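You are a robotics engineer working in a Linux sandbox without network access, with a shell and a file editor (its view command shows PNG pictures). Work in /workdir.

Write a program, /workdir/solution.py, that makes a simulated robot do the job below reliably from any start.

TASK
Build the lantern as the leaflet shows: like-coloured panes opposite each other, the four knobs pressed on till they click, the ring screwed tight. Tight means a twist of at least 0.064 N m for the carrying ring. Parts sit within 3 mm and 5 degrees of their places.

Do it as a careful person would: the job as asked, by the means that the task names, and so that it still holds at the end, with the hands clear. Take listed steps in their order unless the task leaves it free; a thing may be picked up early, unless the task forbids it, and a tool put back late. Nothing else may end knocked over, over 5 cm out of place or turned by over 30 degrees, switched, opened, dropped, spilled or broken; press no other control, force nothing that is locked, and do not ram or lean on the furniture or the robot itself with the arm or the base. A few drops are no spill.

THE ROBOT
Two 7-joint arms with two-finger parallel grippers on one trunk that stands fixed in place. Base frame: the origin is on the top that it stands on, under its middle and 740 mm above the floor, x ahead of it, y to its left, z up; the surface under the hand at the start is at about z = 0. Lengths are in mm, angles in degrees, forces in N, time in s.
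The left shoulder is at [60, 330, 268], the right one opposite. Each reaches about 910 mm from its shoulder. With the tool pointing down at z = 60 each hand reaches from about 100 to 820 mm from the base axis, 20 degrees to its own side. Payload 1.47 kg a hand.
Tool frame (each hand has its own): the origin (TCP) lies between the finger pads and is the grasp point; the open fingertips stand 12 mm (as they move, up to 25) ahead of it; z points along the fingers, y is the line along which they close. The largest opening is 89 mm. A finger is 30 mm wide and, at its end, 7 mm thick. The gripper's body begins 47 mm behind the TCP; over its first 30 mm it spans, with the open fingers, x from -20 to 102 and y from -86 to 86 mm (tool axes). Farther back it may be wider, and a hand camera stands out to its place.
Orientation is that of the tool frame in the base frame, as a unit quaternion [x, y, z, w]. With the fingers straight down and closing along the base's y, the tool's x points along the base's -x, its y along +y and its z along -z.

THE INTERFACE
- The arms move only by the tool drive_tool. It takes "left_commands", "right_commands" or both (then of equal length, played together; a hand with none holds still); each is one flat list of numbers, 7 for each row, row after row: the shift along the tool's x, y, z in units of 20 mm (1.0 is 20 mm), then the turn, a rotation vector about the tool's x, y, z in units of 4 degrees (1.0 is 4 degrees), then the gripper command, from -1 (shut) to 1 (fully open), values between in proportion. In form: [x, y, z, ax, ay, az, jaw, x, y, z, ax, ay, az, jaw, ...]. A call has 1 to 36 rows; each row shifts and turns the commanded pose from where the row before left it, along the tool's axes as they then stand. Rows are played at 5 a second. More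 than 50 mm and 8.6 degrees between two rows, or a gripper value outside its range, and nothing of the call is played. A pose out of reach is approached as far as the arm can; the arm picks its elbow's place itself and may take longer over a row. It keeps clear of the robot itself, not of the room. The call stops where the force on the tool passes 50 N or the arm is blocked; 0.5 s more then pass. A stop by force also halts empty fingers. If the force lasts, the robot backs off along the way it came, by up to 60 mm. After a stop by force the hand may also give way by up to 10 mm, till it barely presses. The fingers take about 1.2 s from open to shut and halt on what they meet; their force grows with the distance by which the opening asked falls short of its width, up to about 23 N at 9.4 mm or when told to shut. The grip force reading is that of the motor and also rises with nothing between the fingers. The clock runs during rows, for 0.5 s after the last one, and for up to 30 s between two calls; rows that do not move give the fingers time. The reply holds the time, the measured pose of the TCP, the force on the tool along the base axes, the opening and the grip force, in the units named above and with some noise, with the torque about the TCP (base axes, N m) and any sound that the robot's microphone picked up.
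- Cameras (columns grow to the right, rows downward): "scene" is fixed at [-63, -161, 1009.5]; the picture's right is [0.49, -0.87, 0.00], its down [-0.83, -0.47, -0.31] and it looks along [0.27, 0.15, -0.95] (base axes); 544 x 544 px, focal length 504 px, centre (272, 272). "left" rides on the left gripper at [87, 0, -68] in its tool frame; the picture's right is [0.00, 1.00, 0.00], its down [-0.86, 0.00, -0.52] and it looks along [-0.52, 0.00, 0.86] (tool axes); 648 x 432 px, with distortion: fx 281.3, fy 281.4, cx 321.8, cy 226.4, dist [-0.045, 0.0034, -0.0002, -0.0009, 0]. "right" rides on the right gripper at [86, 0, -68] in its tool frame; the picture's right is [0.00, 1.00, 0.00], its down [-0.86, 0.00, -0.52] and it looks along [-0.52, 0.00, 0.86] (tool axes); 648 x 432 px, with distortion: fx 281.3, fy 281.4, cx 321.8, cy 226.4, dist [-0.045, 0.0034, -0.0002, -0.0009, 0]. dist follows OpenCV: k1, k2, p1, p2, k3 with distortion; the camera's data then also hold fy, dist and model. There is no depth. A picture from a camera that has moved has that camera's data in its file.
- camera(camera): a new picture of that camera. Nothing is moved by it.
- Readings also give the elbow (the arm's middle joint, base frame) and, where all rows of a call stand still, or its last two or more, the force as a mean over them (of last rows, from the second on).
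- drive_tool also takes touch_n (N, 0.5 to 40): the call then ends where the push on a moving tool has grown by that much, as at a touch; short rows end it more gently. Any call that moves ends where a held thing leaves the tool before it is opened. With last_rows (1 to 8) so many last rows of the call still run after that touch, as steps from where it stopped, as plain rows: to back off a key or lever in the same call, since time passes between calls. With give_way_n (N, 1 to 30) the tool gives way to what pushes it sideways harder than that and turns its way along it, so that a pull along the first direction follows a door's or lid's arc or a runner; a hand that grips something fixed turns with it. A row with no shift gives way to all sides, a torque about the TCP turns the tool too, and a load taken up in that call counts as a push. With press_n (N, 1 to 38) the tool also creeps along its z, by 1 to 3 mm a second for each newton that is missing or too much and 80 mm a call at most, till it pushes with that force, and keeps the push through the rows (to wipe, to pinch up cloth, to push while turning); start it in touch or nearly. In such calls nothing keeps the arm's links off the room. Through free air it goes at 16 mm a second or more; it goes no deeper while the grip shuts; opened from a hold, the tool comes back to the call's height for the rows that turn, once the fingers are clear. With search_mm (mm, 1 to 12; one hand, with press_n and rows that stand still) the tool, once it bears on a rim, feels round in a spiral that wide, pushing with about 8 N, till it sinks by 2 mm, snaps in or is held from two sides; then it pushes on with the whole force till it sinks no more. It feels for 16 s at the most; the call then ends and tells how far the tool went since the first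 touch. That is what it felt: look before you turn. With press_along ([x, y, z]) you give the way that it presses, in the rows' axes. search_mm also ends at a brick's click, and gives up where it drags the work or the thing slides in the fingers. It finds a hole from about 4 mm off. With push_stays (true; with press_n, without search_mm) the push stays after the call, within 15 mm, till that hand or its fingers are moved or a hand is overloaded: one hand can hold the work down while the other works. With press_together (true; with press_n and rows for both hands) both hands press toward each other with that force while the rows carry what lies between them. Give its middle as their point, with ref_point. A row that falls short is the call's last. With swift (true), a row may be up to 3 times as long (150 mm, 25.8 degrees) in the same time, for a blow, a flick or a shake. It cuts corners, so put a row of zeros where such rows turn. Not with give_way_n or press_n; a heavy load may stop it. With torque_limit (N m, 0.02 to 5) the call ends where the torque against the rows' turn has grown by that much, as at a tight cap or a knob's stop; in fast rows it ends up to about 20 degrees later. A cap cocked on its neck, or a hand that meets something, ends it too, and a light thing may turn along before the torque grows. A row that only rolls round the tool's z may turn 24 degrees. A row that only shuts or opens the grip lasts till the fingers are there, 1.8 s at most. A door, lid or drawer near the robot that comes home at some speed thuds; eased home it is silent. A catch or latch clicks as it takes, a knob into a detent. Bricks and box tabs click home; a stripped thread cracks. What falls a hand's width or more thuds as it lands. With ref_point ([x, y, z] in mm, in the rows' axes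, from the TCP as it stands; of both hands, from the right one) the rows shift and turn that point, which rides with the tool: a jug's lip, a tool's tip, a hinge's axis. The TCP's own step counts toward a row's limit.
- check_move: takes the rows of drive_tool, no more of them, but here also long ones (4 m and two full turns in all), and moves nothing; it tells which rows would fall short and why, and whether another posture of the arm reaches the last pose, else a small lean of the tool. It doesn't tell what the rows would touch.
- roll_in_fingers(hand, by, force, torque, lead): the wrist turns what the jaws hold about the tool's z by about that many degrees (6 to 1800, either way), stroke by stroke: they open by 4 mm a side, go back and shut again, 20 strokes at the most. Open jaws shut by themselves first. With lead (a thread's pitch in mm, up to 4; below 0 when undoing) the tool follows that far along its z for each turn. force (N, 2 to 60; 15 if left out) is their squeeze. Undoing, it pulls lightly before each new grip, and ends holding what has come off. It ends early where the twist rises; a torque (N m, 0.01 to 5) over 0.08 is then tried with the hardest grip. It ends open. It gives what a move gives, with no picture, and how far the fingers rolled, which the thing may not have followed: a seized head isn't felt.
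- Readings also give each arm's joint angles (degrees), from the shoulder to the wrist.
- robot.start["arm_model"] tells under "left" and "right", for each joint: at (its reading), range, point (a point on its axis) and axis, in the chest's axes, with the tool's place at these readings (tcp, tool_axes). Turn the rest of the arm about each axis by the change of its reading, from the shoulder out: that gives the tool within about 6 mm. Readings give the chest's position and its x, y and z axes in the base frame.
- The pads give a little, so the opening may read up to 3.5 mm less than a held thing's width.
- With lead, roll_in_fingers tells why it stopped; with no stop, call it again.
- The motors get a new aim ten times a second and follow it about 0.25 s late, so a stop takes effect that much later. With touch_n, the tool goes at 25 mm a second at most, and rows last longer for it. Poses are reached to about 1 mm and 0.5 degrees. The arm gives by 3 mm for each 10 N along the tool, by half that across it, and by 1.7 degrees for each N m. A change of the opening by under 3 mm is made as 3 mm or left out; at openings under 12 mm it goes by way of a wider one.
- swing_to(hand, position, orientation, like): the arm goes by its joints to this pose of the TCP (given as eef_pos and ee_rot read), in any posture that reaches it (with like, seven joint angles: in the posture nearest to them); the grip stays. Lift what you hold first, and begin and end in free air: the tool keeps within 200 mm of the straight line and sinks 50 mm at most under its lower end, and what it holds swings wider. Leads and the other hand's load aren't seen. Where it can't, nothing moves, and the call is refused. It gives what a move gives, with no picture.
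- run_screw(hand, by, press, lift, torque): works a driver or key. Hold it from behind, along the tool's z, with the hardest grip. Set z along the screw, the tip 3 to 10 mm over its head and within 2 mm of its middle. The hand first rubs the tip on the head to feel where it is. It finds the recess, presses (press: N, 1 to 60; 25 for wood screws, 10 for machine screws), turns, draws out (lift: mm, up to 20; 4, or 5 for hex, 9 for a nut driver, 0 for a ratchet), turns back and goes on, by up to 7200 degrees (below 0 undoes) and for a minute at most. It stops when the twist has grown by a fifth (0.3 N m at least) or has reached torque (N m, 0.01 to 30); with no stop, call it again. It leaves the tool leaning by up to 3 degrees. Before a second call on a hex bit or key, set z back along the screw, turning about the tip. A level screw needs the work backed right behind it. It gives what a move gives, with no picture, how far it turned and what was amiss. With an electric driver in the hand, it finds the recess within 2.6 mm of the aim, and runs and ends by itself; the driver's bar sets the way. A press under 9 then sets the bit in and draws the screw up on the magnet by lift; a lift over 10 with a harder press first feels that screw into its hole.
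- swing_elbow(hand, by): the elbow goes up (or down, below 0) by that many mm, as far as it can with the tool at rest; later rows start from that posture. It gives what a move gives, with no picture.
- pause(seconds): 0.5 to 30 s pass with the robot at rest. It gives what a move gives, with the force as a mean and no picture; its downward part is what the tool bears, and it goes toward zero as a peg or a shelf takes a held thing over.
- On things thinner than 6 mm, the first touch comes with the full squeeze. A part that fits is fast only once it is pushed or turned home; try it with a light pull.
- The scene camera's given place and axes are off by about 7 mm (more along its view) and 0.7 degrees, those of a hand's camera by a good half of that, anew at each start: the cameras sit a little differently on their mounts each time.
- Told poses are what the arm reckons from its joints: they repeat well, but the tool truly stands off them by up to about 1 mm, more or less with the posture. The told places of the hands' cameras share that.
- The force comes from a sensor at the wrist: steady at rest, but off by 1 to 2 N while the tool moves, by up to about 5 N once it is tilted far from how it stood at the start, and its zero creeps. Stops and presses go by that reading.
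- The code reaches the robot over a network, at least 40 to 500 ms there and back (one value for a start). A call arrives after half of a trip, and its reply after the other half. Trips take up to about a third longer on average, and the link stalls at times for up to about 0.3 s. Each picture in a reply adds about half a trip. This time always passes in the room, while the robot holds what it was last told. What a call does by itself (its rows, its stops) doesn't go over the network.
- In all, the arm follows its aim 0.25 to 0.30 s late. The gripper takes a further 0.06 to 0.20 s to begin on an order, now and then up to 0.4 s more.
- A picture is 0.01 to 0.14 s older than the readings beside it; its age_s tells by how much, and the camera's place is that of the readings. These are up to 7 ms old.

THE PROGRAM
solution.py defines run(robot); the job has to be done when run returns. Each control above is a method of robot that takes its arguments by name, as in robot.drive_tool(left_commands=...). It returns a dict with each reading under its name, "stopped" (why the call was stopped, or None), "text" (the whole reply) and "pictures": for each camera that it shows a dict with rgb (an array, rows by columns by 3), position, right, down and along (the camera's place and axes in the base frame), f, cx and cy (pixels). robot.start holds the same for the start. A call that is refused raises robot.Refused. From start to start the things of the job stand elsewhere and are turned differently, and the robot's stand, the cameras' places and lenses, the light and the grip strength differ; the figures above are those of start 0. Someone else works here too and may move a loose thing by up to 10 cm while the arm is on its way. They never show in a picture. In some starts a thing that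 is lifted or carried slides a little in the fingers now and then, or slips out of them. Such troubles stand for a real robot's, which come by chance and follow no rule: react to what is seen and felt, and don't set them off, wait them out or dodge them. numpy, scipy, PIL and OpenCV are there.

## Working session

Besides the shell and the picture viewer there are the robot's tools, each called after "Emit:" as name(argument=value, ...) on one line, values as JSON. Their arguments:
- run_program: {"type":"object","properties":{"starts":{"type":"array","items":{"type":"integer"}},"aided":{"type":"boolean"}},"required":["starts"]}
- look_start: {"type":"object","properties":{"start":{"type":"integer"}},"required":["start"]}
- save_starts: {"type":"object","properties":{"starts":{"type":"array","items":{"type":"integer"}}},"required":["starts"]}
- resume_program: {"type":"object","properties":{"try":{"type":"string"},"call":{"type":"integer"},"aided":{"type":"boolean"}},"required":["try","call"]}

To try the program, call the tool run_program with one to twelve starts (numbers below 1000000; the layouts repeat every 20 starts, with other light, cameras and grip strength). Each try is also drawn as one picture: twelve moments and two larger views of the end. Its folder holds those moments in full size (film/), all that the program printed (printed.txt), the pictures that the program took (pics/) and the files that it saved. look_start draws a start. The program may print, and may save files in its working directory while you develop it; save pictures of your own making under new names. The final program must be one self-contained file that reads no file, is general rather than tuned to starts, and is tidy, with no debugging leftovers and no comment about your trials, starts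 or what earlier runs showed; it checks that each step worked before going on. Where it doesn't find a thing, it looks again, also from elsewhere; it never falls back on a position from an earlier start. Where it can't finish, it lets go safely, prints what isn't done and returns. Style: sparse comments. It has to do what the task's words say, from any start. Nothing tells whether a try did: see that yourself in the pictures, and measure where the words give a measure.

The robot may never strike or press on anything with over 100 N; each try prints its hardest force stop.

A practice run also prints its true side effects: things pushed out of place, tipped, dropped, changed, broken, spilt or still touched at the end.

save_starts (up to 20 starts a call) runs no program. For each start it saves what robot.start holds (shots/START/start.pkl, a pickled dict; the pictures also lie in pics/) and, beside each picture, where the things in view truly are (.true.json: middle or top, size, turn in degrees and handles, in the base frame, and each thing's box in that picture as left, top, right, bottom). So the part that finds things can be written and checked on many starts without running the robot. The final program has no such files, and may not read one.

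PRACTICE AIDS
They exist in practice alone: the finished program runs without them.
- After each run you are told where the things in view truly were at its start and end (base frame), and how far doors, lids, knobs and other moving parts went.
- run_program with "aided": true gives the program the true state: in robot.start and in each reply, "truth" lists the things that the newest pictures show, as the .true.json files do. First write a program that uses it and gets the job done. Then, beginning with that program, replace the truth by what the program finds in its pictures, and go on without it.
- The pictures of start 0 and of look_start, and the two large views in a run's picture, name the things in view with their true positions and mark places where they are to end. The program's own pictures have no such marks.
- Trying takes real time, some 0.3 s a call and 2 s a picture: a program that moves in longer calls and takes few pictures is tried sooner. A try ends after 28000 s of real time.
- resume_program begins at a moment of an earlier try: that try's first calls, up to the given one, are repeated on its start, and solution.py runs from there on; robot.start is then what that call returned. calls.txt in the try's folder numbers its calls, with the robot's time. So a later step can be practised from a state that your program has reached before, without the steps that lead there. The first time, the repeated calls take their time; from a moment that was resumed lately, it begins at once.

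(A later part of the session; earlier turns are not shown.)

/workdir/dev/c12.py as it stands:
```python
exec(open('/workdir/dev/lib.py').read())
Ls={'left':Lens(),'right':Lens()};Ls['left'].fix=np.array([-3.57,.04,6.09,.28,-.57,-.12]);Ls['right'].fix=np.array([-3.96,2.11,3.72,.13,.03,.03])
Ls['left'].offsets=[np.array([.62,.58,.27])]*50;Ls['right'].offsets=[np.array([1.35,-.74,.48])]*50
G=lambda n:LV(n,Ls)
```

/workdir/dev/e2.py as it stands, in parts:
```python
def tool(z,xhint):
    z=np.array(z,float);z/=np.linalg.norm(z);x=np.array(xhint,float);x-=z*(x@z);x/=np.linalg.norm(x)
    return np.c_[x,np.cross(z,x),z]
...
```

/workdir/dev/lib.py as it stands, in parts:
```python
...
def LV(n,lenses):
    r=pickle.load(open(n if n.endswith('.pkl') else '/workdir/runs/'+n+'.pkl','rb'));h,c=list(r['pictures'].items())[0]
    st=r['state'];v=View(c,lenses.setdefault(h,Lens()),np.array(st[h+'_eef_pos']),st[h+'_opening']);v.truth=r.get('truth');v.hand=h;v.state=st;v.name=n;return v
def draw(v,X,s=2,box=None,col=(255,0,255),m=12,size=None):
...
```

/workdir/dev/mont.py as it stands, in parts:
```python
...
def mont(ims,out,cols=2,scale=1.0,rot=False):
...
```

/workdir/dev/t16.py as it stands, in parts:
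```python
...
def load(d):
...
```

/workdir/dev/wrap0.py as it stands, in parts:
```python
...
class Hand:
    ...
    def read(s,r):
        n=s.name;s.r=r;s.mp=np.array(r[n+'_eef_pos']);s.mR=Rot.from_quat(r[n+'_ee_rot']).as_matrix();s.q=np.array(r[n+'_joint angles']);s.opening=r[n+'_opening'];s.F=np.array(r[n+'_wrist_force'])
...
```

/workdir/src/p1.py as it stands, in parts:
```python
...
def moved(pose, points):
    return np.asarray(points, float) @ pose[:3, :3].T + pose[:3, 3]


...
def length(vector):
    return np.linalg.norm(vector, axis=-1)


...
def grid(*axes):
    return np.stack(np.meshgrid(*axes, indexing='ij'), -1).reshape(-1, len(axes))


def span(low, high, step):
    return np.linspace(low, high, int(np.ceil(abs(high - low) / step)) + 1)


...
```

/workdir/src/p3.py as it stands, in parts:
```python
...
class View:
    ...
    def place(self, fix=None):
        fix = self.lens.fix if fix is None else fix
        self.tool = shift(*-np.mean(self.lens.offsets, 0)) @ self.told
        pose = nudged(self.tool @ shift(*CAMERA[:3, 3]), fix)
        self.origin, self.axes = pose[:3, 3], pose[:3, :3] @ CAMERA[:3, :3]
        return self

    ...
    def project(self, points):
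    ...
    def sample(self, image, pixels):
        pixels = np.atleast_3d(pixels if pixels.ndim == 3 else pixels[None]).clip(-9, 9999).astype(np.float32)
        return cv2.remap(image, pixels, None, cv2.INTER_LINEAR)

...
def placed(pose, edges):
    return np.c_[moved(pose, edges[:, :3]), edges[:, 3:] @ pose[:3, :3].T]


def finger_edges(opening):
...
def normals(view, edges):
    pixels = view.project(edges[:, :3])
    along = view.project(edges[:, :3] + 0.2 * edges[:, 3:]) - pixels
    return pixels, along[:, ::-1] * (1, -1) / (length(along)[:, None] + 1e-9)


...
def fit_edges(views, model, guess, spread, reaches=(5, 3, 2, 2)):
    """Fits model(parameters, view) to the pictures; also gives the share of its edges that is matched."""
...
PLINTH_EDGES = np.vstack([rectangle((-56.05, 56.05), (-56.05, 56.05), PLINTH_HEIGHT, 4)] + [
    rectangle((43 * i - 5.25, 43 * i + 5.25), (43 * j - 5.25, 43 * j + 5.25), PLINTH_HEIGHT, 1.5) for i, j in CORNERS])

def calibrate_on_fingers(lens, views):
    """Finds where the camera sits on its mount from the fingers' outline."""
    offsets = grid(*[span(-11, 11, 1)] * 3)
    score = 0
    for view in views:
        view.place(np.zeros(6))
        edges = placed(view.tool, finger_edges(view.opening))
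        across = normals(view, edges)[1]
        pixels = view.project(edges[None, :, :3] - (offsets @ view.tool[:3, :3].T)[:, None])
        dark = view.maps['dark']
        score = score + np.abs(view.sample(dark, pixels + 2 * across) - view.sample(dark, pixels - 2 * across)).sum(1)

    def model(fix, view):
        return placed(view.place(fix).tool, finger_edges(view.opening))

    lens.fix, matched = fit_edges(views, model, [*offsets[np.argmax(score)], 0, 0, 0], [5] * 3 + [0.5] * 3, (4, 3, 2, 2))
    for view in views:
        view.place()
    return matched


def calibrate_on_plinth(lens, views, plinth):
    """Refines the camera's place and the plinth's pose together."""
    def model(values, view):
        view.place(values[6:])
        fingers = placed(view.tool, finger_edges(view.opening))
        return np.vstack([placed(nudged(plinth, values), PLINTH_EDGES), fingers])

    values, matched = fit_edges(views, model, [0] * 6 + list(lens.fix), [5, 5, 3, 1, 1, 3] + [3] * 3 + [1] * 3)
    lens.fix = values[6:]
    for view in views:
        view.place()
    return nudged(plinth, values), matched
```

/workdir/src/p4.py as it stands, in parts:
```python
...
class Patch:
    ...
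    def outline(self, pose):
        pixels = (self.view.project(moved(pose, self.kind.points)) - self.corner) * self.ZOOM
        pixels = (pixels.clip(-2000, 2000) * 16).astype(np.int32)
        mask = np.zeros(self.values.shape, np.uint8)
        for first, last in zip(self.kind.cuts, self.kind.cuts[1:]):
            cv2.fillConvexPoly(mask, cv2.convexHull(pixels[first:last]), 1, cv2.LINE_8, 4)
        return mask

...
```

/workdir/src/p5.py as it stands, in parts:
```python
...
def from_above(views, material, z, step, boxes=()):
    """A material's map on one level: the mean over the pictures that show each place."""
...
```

```bash
cd /workdir; cat dev/e4.py; cat dev/mont.py dev/t14.py; cat dev/e5.py
```

```text
def run(robot):
    Lh,Rh=Hand(robot,'left'),Hand(robot,'right');U=np.array([0,0,1.])
    # portraits
    Lh.swing([330,130,330],rz(180)@DOWN)
    p,R=view([330,130,400],300,90,90);Rh.swing(p,R);Rh.snap('g0')
    Lh.swing([330,130,330],rz(90)@DOWN);Rh.snap('g1');Lh.grip(16);Rh.snap('g2')
    Rh.swing([330,-400,330],rz(-90)@DOWN)
    # plinth
    P=np.array([296,64,50.]);R=rz(100)@DOWN
    Lh.grip(60);Lh.swing(P+U*100,R);Lh.go(P+U*(tip(42)+.8),v=20);Lh.grip(0);Lh.by(U*20,v=5,wait=3);tlog(Lh.snap('plinth_held'),'plinth')
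    P=np.array([300,70,50.]);Lh.go(P+U*45,rz(90)@DOWN,v=10,w=3);Lh.go(P+U*20,v=3,touch_n=6);Lh.grip(60);Lh.by(U*70);tlog(Lh.snap('plinth_down'),'plinth')
    # burner
    R=rz(90)@DOWN;B=np.array([417,97,44.])
    Lh.go(B+U*70,R);Lh.snap('burner_pre');Lh.go(B+U*8,v=20);Lh.grip(0);Lh.by(U*60);Lh.snap('burner_held')
    Lh.go(P+U*55);Lh.snap('burner_over');Lh.go(P+U*34,v=2,touch_n=4);Lh.grip(56);Lh.by(U*100);tlog(Lh.snap('burner_down'),'burner')
    # posts
    Lh.grip(32)
    for i,(a,b) in enumerate([(1,-1),(-1,-1),(1,1),(-1,1)]):
        S=np.array([401,266+50*i,124.]);Lh.go([Lh.p[0],Lh.p[1],210]);Lh.go(S+U*60);Lh.snap('post%d_pre'%i);Lh.go(S+U*2,v=20);Lh.grip(0)
        Lh.by(U*20,v=5);Lh.go(S+U*160);Lh.snap('post%d_held'%i)
        T=P+[43*a,43*b,96];Lh.go([T[0],T[1],284]);Lh.go(T+U*22,wait=1);Lh.snap('post%d_over'%i);Lh.go(T-U*3,v=2,touch_n=5)
        if Lh.p[2]>T[2]+3: Lh.press(10,search_mm=3)
        Lh.grip(32);Lh.by(U*70);tlog(Lh.snap('post%d_down'%i),'post')
    Lh.swing([330,400,330],rz(90)@DOWN)
    Rh.grip(22)
    for i,(a,b) in enumerate([(0,1),(0,-1),(1,0),(-1,0)]):
        S=np.array([371,-67-50*i,109.]);R=rz(-180)@DOWN
        Rh.swing(S+U*150,R);Rh.go(S+U*50);Rh.snap('pane%d_pre'%i);Rh.go(S+U*5,v=15);Rh.grip(0);Rh.by(U*20,v=5);Rh.go(S+U*175);Rh.snap('pane%d_held'%i)
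        T=P+[43*a,43*b,98];R=rz(-180 if b else -90)@DOWN
        Rh.swing(T+U*130,R);Rh.go(T+U*113,wait=1);Rh.snap('pane%d_over'%i);Rh.go(T+U*80,v=2,touch_n=4)
        if Rh.p[2]>T[2]+83: Rh.press(8,search_mm=3)
        Rh.go([Rh.p[0],Rh.p[1],T[2]-3],v=5,touch_n=6)
        Rh.grip(22);Rh.by(U*110);tlog(Rh.snap('pane%d_down'%i),'pane')
    Rh.swing([330,-400,330],rz(-90)@DOWN)
    Lh.grip(44);R=rz(180)@DOWN
    Lh.swing(P+U*190,R);Lh.snap('pins')
    S=np.array([281,346,84.]);Lh.swing(S+U*160,R);Lh.go(S+U*60);Lh.snap('roof_pre');Lh.go(S+U*9,v=15);Lh.grip(0);Lh.by(U*20,v=5,wait=2);Lh.go(S+U*180);tlog(Lh.snap('roof_held'),'roof')
    T=P+U*(94+64+9);Lh.go([T[0],T[1],264]);Lh.go(T+U*24,wait=1);Lh.snap('roof_over');Lh.go(T-U*4,v=2,touch_n=6);Lh.grip(44);Lh.by(U*70);r=Lh.snap('roof_down');tlog(r,'')
import cv2,sys,numpy as np
def mont(ims,out,cols=2,scale=1.0,rot=False):
    ims=[cv2.imread(i) if isinstance(i,str) else i for i in ims]
    if rot: ims=[cv2.rotate(i,cv2.ROTATE_180) for i in ims]
    if scale!=1: ims=[cv2.resize(i,None,fx=scale,fy=scale,interpolation=cv2.INTER_CUBIC if scale>1 else cv2.INTER_AREA) for i in ims]
    h=max(i.shape[0] for i in ims); w=max(i.shape[1] for i in ims)
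    rows=(len(ims)+cols-1)//cols
    M=np.zeros((rows*h,cols*w,3),np.uint8)
    for k,i in enumerate(ims):
        M[k//cols*h:k//cols*h+i.shape[0],k%cols*w:k%cols*w+i.shape[1]]=i
    cv2.imwrite(out,M)
if __name__=='__main__':
    mont(sys.argv[4:],sys.argv[1],int(sys.argv[2]),float(sys.argv[3]))
exec(open('/workdir/dev/c12.py').read())
ims=[]
def show(P,pose):
    v=P.view;Z=3;n=P.values.shape[0]
    im=cv2.warpAffine(v.rgb[:,:,::-1].copy(),np.c_[np.eye(2)/Z,P.corner],(n,n),flags=cv2.INTER_CUBIC|cv2.WARP_INVERSE_MAP)
    m=cv2.cvtColor(((P.values+1)*127).astype(np.uint8),cv2.COLOR_GRAY2BGR);c=cv2.findContours(P.outline(pose),cv2.RETR_LIST,cv2.CHAIN_APPROX_NONE)[0]
    o=[]
    for i in(im,m): cv2.drawContours(i,c,-1,(255,0,255),1);k=n//6;o.append(cv2.resize(i[k:-k,k:-k],(300,300),interpolation=cv2.INTER_AREA))
    return np.vstack(o)
if __name__=='__main__':
  for i,(c,k,lv) in enumerate([((225,-61,20),KNOB,12),((192,-257,13),KNOB,0),((380,-259,20),KNOB,12),((442,-258,20),KNOB,12),((457,-133,14),RING,6)]):
    v=G('009_start12/k%d'%i);c=np.array(c,float);t0=time.time();P=Patch(v,k,c);g=guesses(P,c,lv,(0,25,-25));t1=time.time()
    r=refine([P],g[0].pose,k is RING);print(ps(r.pose),r.middle-c,round(r.score),round(P.contrast(r.pose),2),[round(x.score) for x in g[:8]],round(t1-t0,2),round(time.time()-t1,2));ims.append(show(P,r.pose))
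  v=G('006_start12/burner_pre');c=np.array([417,97,28.]);P=Patch(v,BURNER,c);g=guesses(P,c,12,(0,));r=refine([P],g[0].pose,False);print(ps(r.pose),r.middle-c,r.score);ims.append(show(P,r.pose))
  mont(ims,'pics/a.png',6)
def cam(p,yaw,pitch=0):
    R=rz(yaw)@ry(31.18-pitch)@DOWN
    return np.array(p,float)-R@np.array([86.5,0,-68.]),R
def run(robot):
    Lh,Rh=Hand(robot,'left'),Hand(robot,'right');U=np.array([0,0,1.])
    if robot.start['time']>10:
        Lh.swing([330,400,330],rz(90)@DOWN);Rh.grip(34)
        for i,c in enumerate([(225,-61),(192,-257),(380,-259),(442,-258),(457,-133)]):
            Rh.swing([c[0],c[1],190],rz(-90 if i else -180)@DOWN)
            Rh.go([c[0],c[1],90]);Rh.snap('k%d'%i);Rh.by(U*100)
        return
    Rh.swing(*cam([330,-330,350],-90));Rh.snap('s0')
    Lh.swing(*cam([330,140,350],90));Lh.snap('s2')
    Lh.swing(*cam([330,380,350],90));Lh.snap('s1')
    Rh.swing(*cam([330,-100,350],-90));r=Rh.snap('s3')
    T={}
    for n in range(4):
        for t in pickle.load(open('s%d.pkl'%n,'rb'))['truth']: T[t['name'],tuple(np.round(np.array(t['centre'])/3))]=t
    P=[]
    for t in T.values():
        if any(k in t['name'] for k in('knob','carrying','burner')) and all(np.linalg.norm(np.subtract(t['centre'],p['centre']))>6 for p in P): P.append(t)
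    P.sort(key=lambda t:t['centre'][1]);Rh.grip(34);Lh.grip(34);side=0
    for i,t in enumerate(P):
        c=np.array(t['centre']);h=Rh if c[1]<60 else Lh
        if h is Lh and not side: side=1;Rh.swing(*cam([330,-330,350],-90))
        s=1 if h is Lh else -1
        try:
            h.swing(*cam([np.clip(c[0],240,440),c[1],300],90*s));h.snap('c%d_0'%i)
        except RuntimeError as e: log('fail',e)
```

View /workdir/start0/pics/000_scene.png

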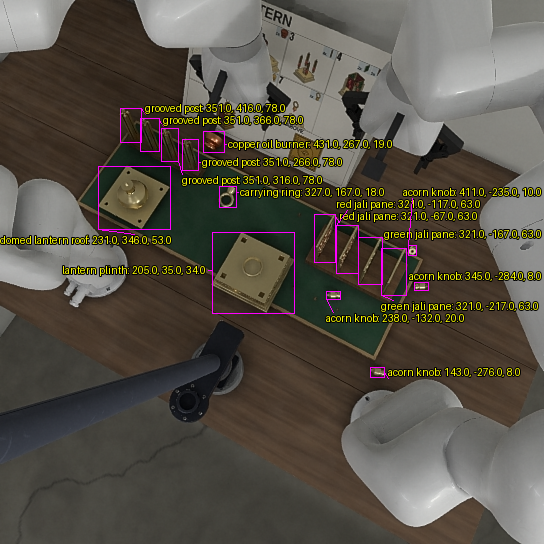

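```bash
cd /workdir; ls pics | head -50; ls runs/007_start20; python3 dev/t16.py 2>&1 | cut -c1-260
```

```text
a.png
b.png
l0.png
m.png
sc0.png
sc1.png
sc2.png
sc3.png
c0_0.pkl
c1_0.pkl
c2_0.pkl
c3_0.pkl
c4_0.pkl
c5_0.pkl
calls.txt
film
film.png
log.txt
pics
printed.txt
s0.pkl
s1.pkl
s2.pkl
s3.pkl
solution.py
20 tray (279.6 97.2 0.0 | yaw 0.0  2.1 leaf (array([563., 165.]), 0) pl [ 8.7  1.  -0.8] -0.0 0.6 0.2
     b 701/0.94/1.9 r 379/0.69/2.2 k 250/1.34/3.3 k 112/0.74/3.5 k 99/0.80/2.4 [[143.0, -276.0, 8.0]] 2.9 2.3
21 tray (332.4 149.0 0.0 | yaw 0.7 5.4 leaf (array([602.,  99.]), -5) pl [  9.5   1.7 -24. ] 15.5 4.7 0.13
     b 1381/1.81/1.9 r 579/1.06/0.9 r 483/0.68/242.6 FALSE[143. 160.   8.] k 285/1.41/1.1 k 271/1.41/2.5 k 261/1.28/2.1 k 200/0.73/98.8 FALSE[224.  83.  20.] k 125/0.98/2.0 [] 3.1 3.4
22 tray (280.0 39.4 0.0 | yaw 0.9  8.8 leaf (array([578., -29.]), -1) pl [14.  -1.5 -2.5] 12.0 2.3 0.12
     b 1275/1.64/5.2 k 277/1.13/2.9 k 247/1.01/1.7 k 201/0.65/59.8 FALSE[ 283. -236.   20.] k 175/0.61/132.8 FALSE[ 363. -235.   20.] k 172/0.93/3.4 k 134/0.87/4.2 k 104/0.69/270.5 FALSE[395. 142.  10.] k 104/0.69/261.8 FALSE[393. 133.  22.] k 97/0.72/266.6 FA
23 tray (330.2 95.1 0.0 | yaw 0.1  1.6 leaf (array([603., 181.]), 5) pl [ 14.3 -13.3 -20.7] 0.2 -0.6 0.2
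     b 1395/1.83/1.3 r 401/0.86/3.2 k 365/0.62/176.5 FALSE[125. -49.   8.] k 235/1.30/1.1 k 235/0.74/2.8 k 193/0.80/138.3 FALSE[242. -11.  22.] k 142/1.03/2.1 k 128/0.91/3.8 [] 2.2 3.6
24 tray (334.5 94.0 0.0 | yaw 1.9  1.7 leaf (array([604., 160.]), 4) pl [ 11.3   3.3 -24.2] -18.9 3.4 0.11
     b 1255/1.72/3.6 k 270/1.37/0.8 k 234/1.06/1.4 k 216/0.72/90.6 FALSE[231.  88.  20.] k 126/0.92/6.4 k 102/0.80/0.8 [[452.0, 267.0, 15.0]] 2.2 2.5
25 tray (277.8 -6.3 -0.0 | yaw 1.3 0.8 leaf (array([552.,  29.]), 1) pl [-0.1  0.  -1.5] 0.2 0.3 0.43
     b 634/0.88/1.9 r 632/1.12/1.4 k 305/0.92/1.9 k 289/1.17/1.4 k 241/0.95/0.8 k 232/1.36/1.1 [] 2.2 2.5
26 tray (331.1 96.3 -0.0 | yaw -0. 1.2 leaf (array([613.,  59.]), 0) pl [-0.   0.1  0.1] 0.0 0.4 0.4
     b 1282/1.37/9.1 FALSE[441.  18.  16.] k 279/1.19/1.1 k 273/1.31/0.8 k 256/1.32/1.2 k 255/1.09/1.0 k 173/0.61/373.7 FALSE[462. 309.   8.] [[435.0, 11.0, 28.0], [466.0, 294.0, 6.0]] 2.5 2.4
27 tray (336.5 87.7 -0.0 | yaw -1. 1.1 leaf (array([609.,  33.]), -2) pl [ 5.2 -1.8  0.8] -5.2 1.3 0.16
     b 677/0.66/4.9 r 435/1.08/0.5 k 306/1.38/3.8 k 252/0.83/1.7 k 171/1.12/2.9 k 152/1.07/1.2 [] 2.5 2.4
28 tray (278.4 -54.4 -0.0 | yaw 1. 1.7 leaf (array([560., -45.]), -4) pl [  2.2   4.4 -15.3] 6.4 5.4 0.15
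     b 828/1.27/1.7 r 387/0.81/5.9 k 235/1.24/0.9 k 217/0.97/1.1 k 204/0.93/2.3 k 204/0.84/2.5 [] 2.5 2.2
29 tray (277.6 39.3 0.0 | yaw 1.8  2.8 leaf (array([555.,  49.]), -3) pl [ 0.7 -0.9  3.6] -0.2 1.0 0.37
     b 1357/1.38/3.7 r 512/1.09/3.1 k 320/1.32/3.4 k 296/1.40/2.9 k 287/1.26/0.8 k 160/0.89/3.5 [[391.0, -67.0, 28.0]] 2.0 2.3
30 tray (331.8 97.0 0.0 | yaw -0.4 3.0 leaf (array([627., 110.]), 0) pl [11.3 -2.9 -2.3] 0.7 -0.7 0.15
     b 1392/1.83/2.3 r 365/0.80/2.7 k 335/1.08/2.4 k 319/1.25/1.6 r 281/1.09/337.8 FALSE[ 229. -101.   36.] k 235/1.25/0.5 [[192.0, -123.0, 8.0]] 2.0 2.3
31 tray (331.0 96.1 -0.0 | yaw 0.1 0.5 leaf (array([596., 134.]), 6) pl [-0.3  0.2 -1.5] -0.1 0.3 0.45
     b 1380/1.82/0.8 r 541/0.91/1.3 k 237/1.07/5.4 k 220/0.92/1.5 k 183/1.09/1.5 k 182/1.00/1.5 [] 1.9 1.7
32 tray (330.1 96.1 0.0 | yaw -0.1 0.6 leaf (array([579., 221.]), 3) pl [-1.   0.4 -0.2] 0.2 0.3 0.42
     b 1337/1.78/0.5 r 338/0.67/0.8 k 273/1.00/3.6 k 240/1.01/0.8 k 235/1.09/2.4 k 115/1.24/0.9 [] 2.0 1.9
34 tray (285.0 -3.5 -0.0 | yaw -0. 9.3 leaf (array([573., -33.]), 2) pl [ 16.8   2.1 -12.3] -13.9 5.0 0.1
     b 1227/1.35/5.6 r 433/1.01/1.4 k 273/1.33/2.1 k 225/1.29/0.2 k 199/0.80/1.4 k 154/1.10/0.4 k 131/0.63/284.3 FALSE[175. 151.  20.] [] 2.1 2.1
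35 tray (282.0 -2.6 -0.0 | yaw -0. 1.9 leaf (array([570., -27.]), -3) pl [ 0.5  0.9 -2.5] 0.0 0.5 0.43
     b 686/0.97/2.9 r 334/0.77/2.8 k 261/1.29/0.4 k 255/1.30/2.6 k 198/1.14/5.2 k 158/0.86/1.6 [] 2.0 2.4
36 tray (296.9 90.5 0.0 | yaw 2.0  0.9 leaf (array([559.,  43.]), -3) pl [  0.    6.6 -12.1] 8.1 -0.8 0.19
     b 1095/1.64/1.7 r 539/1.20/1.0 k 349/0.70/77.8 FALSE[175. 118.  20.] k 335/0.69/68.0 FALSE[170. 109.   8.] k 320/0.75/109.3 FALSE[214. 138.  22.] k 157/0.70/1.4 k 140/1.10/0.2 k 121/1.01/5.7 k 120/1.10/0.9 [] 2.1 2.9
38 tray (329.7 39.9 -0.0 | yaw -0. 6.4 leaf (array([621.,  20.]), -4) pl [-5.9 -4.   2.2] 4.1 6.2 0.19
     b 545/0.96/1.7 k 309/1.51/17.2 FALSE[266. -32.  20.] k 303/1.21/2.1 k 298/1.25/19.4 FALSE[ 176. -125.   10.] k 264/1.22/17.6 FALSE[176. -91.  10.] k 221/0.62/299.7 FALSE[457. 219.  10.] k 99/0.96/4.3 [[183.0, -107.0, 8.0], [272.0, -16.0, 20.0]] 2.7 3.7
39 tray (331.4 91.1 0.0 | yaw -0.1 5.2 leaf (array([631.,  59.]), -3) pl [-2.2 -0.1 -5.7] 1.8 4.8 0.2
     b 732/0.92/16.7 FALSE[487. 157.  18.] r 426/0.82/4.3 r 423/0.80/4.9 k 252/1.13/12.0 FALSE[303.  54.  22.] k 196/0.96/5.5 k 181/0.67/2.4 k 130/0.99/17.2 FALSE[156.  10.   8.] k 102/1.02/0.6 [[478.0, 171.0, 18.0], [308.0, 65.0, 20.0]] 2.1 3.4
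```

```bash
cd /workdir; cat > dev/t17.py <<'E'
exec(open('/workdir/dev/lib.py').read())
ims=[]
for d in sorted(glob.glob('runs/00[78]_*')):
    Ls={};V=[LV(d+'/s%d.pkl'%i,Ls) for i in range(4)];C=[LV(f,Ls) for f in sorted(glob.glob(d+'/c*.pkl'))]
    o=[]
    for h in Ls:
        W=[v for v in V+C if v.hand==h];m=calibrate_on_fingers(Ls[h],[W[0],W[-1]]);o.append('%s %s %.2f op %.0f'%(h[0],Ls[h].fix,m,W[-1].opening))
        if d[-2:] in('21','38','39','34'):
            for v in (W[0],W[-1]): ims.append(draw(v,placed(v.tool,finger_edges(v.opening)),box=(150,230,500,432),s=1.4))
    print(d[-2:],*o)
mont(ims,'pics/a.png',4)
E
python3 dev/t17.py
```

```text
20 r [ 5.06  2.8  -8.7  -0.19 -0.11  0.14] 0.84 op 35 l [ 1.09  0.75  1.03  0.15 -0.05  0.03] 0.94 op 35
21 r [ 1.21 -0.57 -6.    0.16 -0.06  0.02] 0.91 op 35 l [-2.57  0.97  6.17  0.09  0.16 -0.07] 0.79 op 34
22 r [-4.35  1.58  0.21  0.07 -0.02  0.09] 0.66 op 35 l [ 7.27 -3.03  9.5   0.13  0.02 -0.21] 0.20 op 35
23 r [-0.45  2.71  1.17 -0.33  0.12 -0.09] 0.89 op 35 l [ 2.2  -0.29 -0.52  0.11 -0.05  0.23] 0.70 op 35
24 r [ 1.59 -0.47 -4.4   0.11 -0.07 -0.02] 0.92 op 35 l [-2.24 -1.11  3.72  0.56 -0.3  -0.33] 0.78 op 35
25 r [ 3.42 -0.62  5.42 -0.07  0.16 -0.14] 0.84 op 35 l [ 0.78 -1.75  6.67 -0.09 -0.09  0.06] 0.89 op 35
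26 r [ 1.35 -0.92  4.19 -0.32  0.01  0.19] 0.74 op 35 l [ 6.4  -1.16 -7.46  0.1  -0.01  0.02] 0.77 op 35
27 r [ 2.02 -0.91 -0.61 -0.1   0.07 -0.07] 0.91 op 35 l [ 0.07  3.19 -0.23 -0.12 -0.09  0.09] 0.70 op 35
28 r [ 4.26  0.41 -4.86 -0.    0.06  0.11] 0.77 op 35 l [-3.83  3.37 -4.15  0.02 -0.07  0.04] 0.84 op 89
29 r [-0.27 -0.99  1.24 -0.07  0.15 -0.15] 0.83 op 35 l [-5.63 -4.29  1.66 -0.02 -0.09  0.02] 0.70 op 34
30 r [-5.26 -0.52  7.48 -0.06 -0.19 -0.06] 0.87 op 35 l [-3.23  1.15 -0.24  0.06 -0.01 -0.21] 0.71 op 35
31 r [-0.35 -1.11  3.38 -0.02  0.18  0.21] 0.83 op 35 l [-2.42  2.91  7.84 -0.06 -0.06  0.39] 0.76 op 35
32 r [ 4.32  3.27 -3.47 -0.02  0.15 -0.28] 0.94 op 35 l [-1.39 -3.69 -0.17 -0.2  -0.09  0.26] 0.69 op 35
34 r [-3.56  4.31  9.01 -0.19 -0.06  0.15] 0.84 op 35 l [ -9.98 -11.57   7.28  -0.01  -0.01  -0.15] 0.23 op 35
35 r [ 4.5   2.95 -2.83  0.21  0.11  0.1 ] 0.85 op 34 l [ 3.41  1.49  3.28  0.    0.16 -0.28] 0.86 op 35
36 r [-3.66 -0.21 -3.64 -0.12  0.06  0.01] 0.84 op 35 l [ 1.3  -1.81 -4.93 -0.05 -0.3   0.26] 0.88 op 35
38 r [ 0.44 -1.04 -0.9  -0.06 -0.18 -0.25] 0.91 op 35 l [11.83  7.86 -7.85  0.16 -0.02 -0.18] 0.27 op 35
39 r [ 8.36  4.31 -6.9   0.03  0.03 -0.01] 0.89 op 35 l [12.42  8.08 -5.63  0.23  0.03 -0.22] 0.23 op 35
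```

View /workdir/pics/a.png

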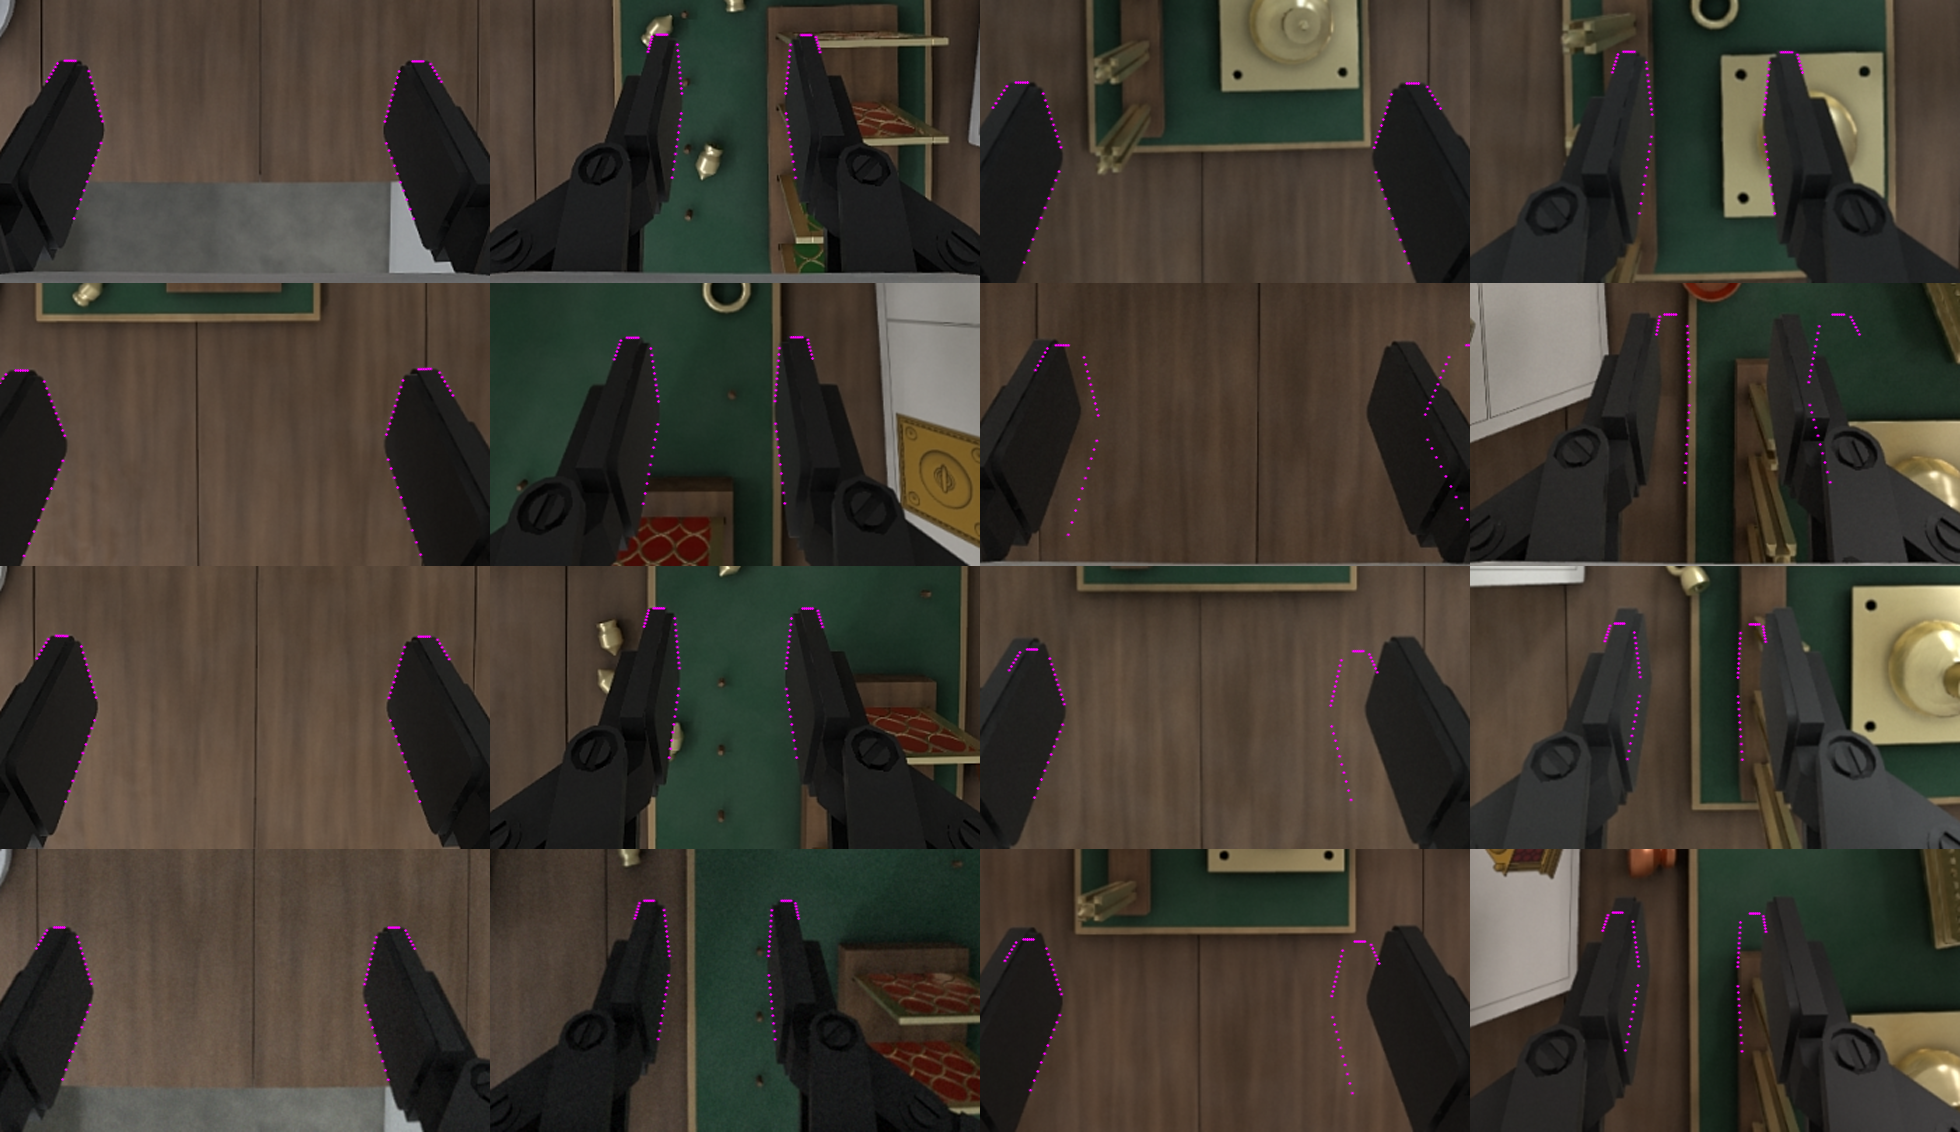

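```bash
cd /workdir; python3 - <<'E'
import re
s=open('src/p3.py').read()
a=s.index('def calibrate_on_fingers');b=s.index('def calibrate_on_plinth')
s=s[:a]+'''def calibrate_on_fingers(lens, views):
    """Finds where the camera sits on its mount from the fingers' outline."""
    offsets = grid(*[span(-12, 12, 1)] * 3)
    score = 0
    for view in views:
        edges = placed(view.place(np.zeros(6)).tool, finger_edges(view.opening))
        across = normals(view, edges)[1] * 2
        pixels = view.project(edges[None, :, :3] - (offsets @ view.tool[:3, :3].T)[:, None])
        step = length(view.sample(view.image, pixels + across) - view.sample(view.image, pixels - across))
        score = score + np.minimum(step, 30).sum(1)

    def model(fix, view):
        return placed(view.place(fix).tool, finger_edges(view.opening))

    fits = []
    for _ in range(4):
        best = offsets[np.argmax(score)]
        score[length(offsets - best) < 4] = 0
        fits.append(fit_edges(views, model, [*best, 0, 0, 0], [5] * 3 + [0.5] * 3, (4, 3, 2, 2)))
    lens.fix, matched = max(fits, key=lambda fit: fit[1])
    for view in views:
        view.place()
    return matched


'''+s[b:]
open('src/p3.py','w').write(s)
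E
python3 dev/t17.py
cat > dev/t18.py <<'E'
exec(open('/workdir/dev/t16.py').read().split("NAME=")[0])
ims=[]
for n in (20,21,23,24,27,28):
    S,V,C,T=load(glob.glob('runs/00[78]_start%d'%n)[0])
    values,points=from_above(V,'brass',50,2,[]);im=cv2.cvtColor(((values+1)*127).astype(np.uint8),cv2.COLOR_GRAY2BGR)
    for p in moved(S.of(PLINTH)[0].pose,PLINTH_EDGES[:,:3]): im[int((p[0]-40)/2),int((p[1]+620)/2)]=(255,0,255)
    ims.append(im[:240,100:560])
    ims.append(V[2].rgb[:300,100:560,::-1])
mont(ims,'pics/a.png',4)
E
python3 dev/t18.py
```

```text
20 r [ 5.02  2.87 -8.75 -0.17 -0.08  0.15] 0.86 op 35 l [ 1.09  0.75  1.03  0.15 -0.05  0.03] 0.94 op 35
21 r [ 1.21 -0.57 -6.    0.16 -0.06  0.02] 0.91 op 35 l [-2.58  0.92  6.16  0.07  0.17 -0.1 ] 0.80 op 34
22 r [-4.29  1.6   0.26  0.07 -0.07  0.09] 0.68 op 35 l [ 2.75 -4.48  0.2  -0.17 -0.02  0.04] 0.84 op 35
23 r [-0.45  2.64  1.15 -0.35  0.12 -0.11] 0.91 op 35 l [ 2.19 -0.26 -0.51  0.12 -0.05  0.24] 0.73 op 35
24 r [ 1.57 -0.45 -4.43  0.12 -0.06 -0.02] 0.93 op 35 l [-2.24 -1.09  3.7   0.57 -0.29 -0.33] 0.79 op 35
25 r [ 3.49 -0.52  5.48 -0.05  0.12 -0.1 ] 0.83 op 35 l [ 0.78 -1.74  6.65 -0.08 -0.09  0.05] 0.88 op 35
26 r [ 1.33 -1.03  4.19 -0.34  0.02  0.15] 0.78 op 35 l [ 6.34 -1.2  -7.54  0.1   0.03 -0.  ] 0.80 op 35
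27 r [ 2.07 -0.89 -0.53 -0.1   0.02 -0.06] 0.91 op 35 l [ 0.07  3.19 -0.23 -0.12 -0.09  0.09] 0.70 op 35
28 r [ 4.26  0.31 -4.83 -0.03  0.05  0.09] 0.79 op 35 l [-3.83  3.24 -4.16 -0.01 -0.06  0.  ] 0.88 op 89
29 r [-0.38 -0.95  1.11 -0.08  0.23 -0.12] 0.88 op 35 l [-5.65 -4.33  1.64 -0.04 -0.07  0.01] 0.72 op 34
30 r [-5.33 -0.49  7.41 -0.04 -0.14 -0.05] 0.91 op 35 l [-3.23  1.21 -0.23  0.08 -0.   -0.18] 0.68 op 35
31 r [-0.35 -1.06  3.35 -0.    0.19  0.22] 0.84 op 35 l [-2.41  2.92  7.84 -0.06 -0.06  0.4 ] 0.76 op 35
32 r [ 4.27  3.27 -3.51 -0.02  0.18 -0.28] 0.96 op 35 l [-1.39 -3.69 -0.17 -0.2  -0.09  0.26] 0.69 op 35
34 r [-3.5   4.32  9.08 -0.17 -0.1   0.14] 0.81 op 35 l [-1.26 -1.12 -4.1   0.16 -0.24 -0.26] 0.84 op 35
35 r [ 4.54  2.94 -2.75  0.22  0.06  0.09] 0.87 op 34 l [ 3.4   1.5   3.24  0.01  0.18 -0.27] 0.87 op 35
36 r [-3.68 -0.27 -3.66 -0.13  0.07 -0.  ] 0.85 op 35 l [ 1.29 -1.83 -4.94 -0.06 -0.29  0.26] 0.92 op 35
38 r [ 0.42 -1.02 -0.92 -0.06 -0.17 -0.25] 0.95 op 35 l [-2.13  1.32  2.34 -0.28 -0.17  0.04] 0.80 op 35
39 r [ 8.35  4.32 -6.93  0.03  0.05 -0.01] 0.91 op 35 l [-2.09  1.28  3.95 -0.38  0.08  0.02] 0.84 op 35
```

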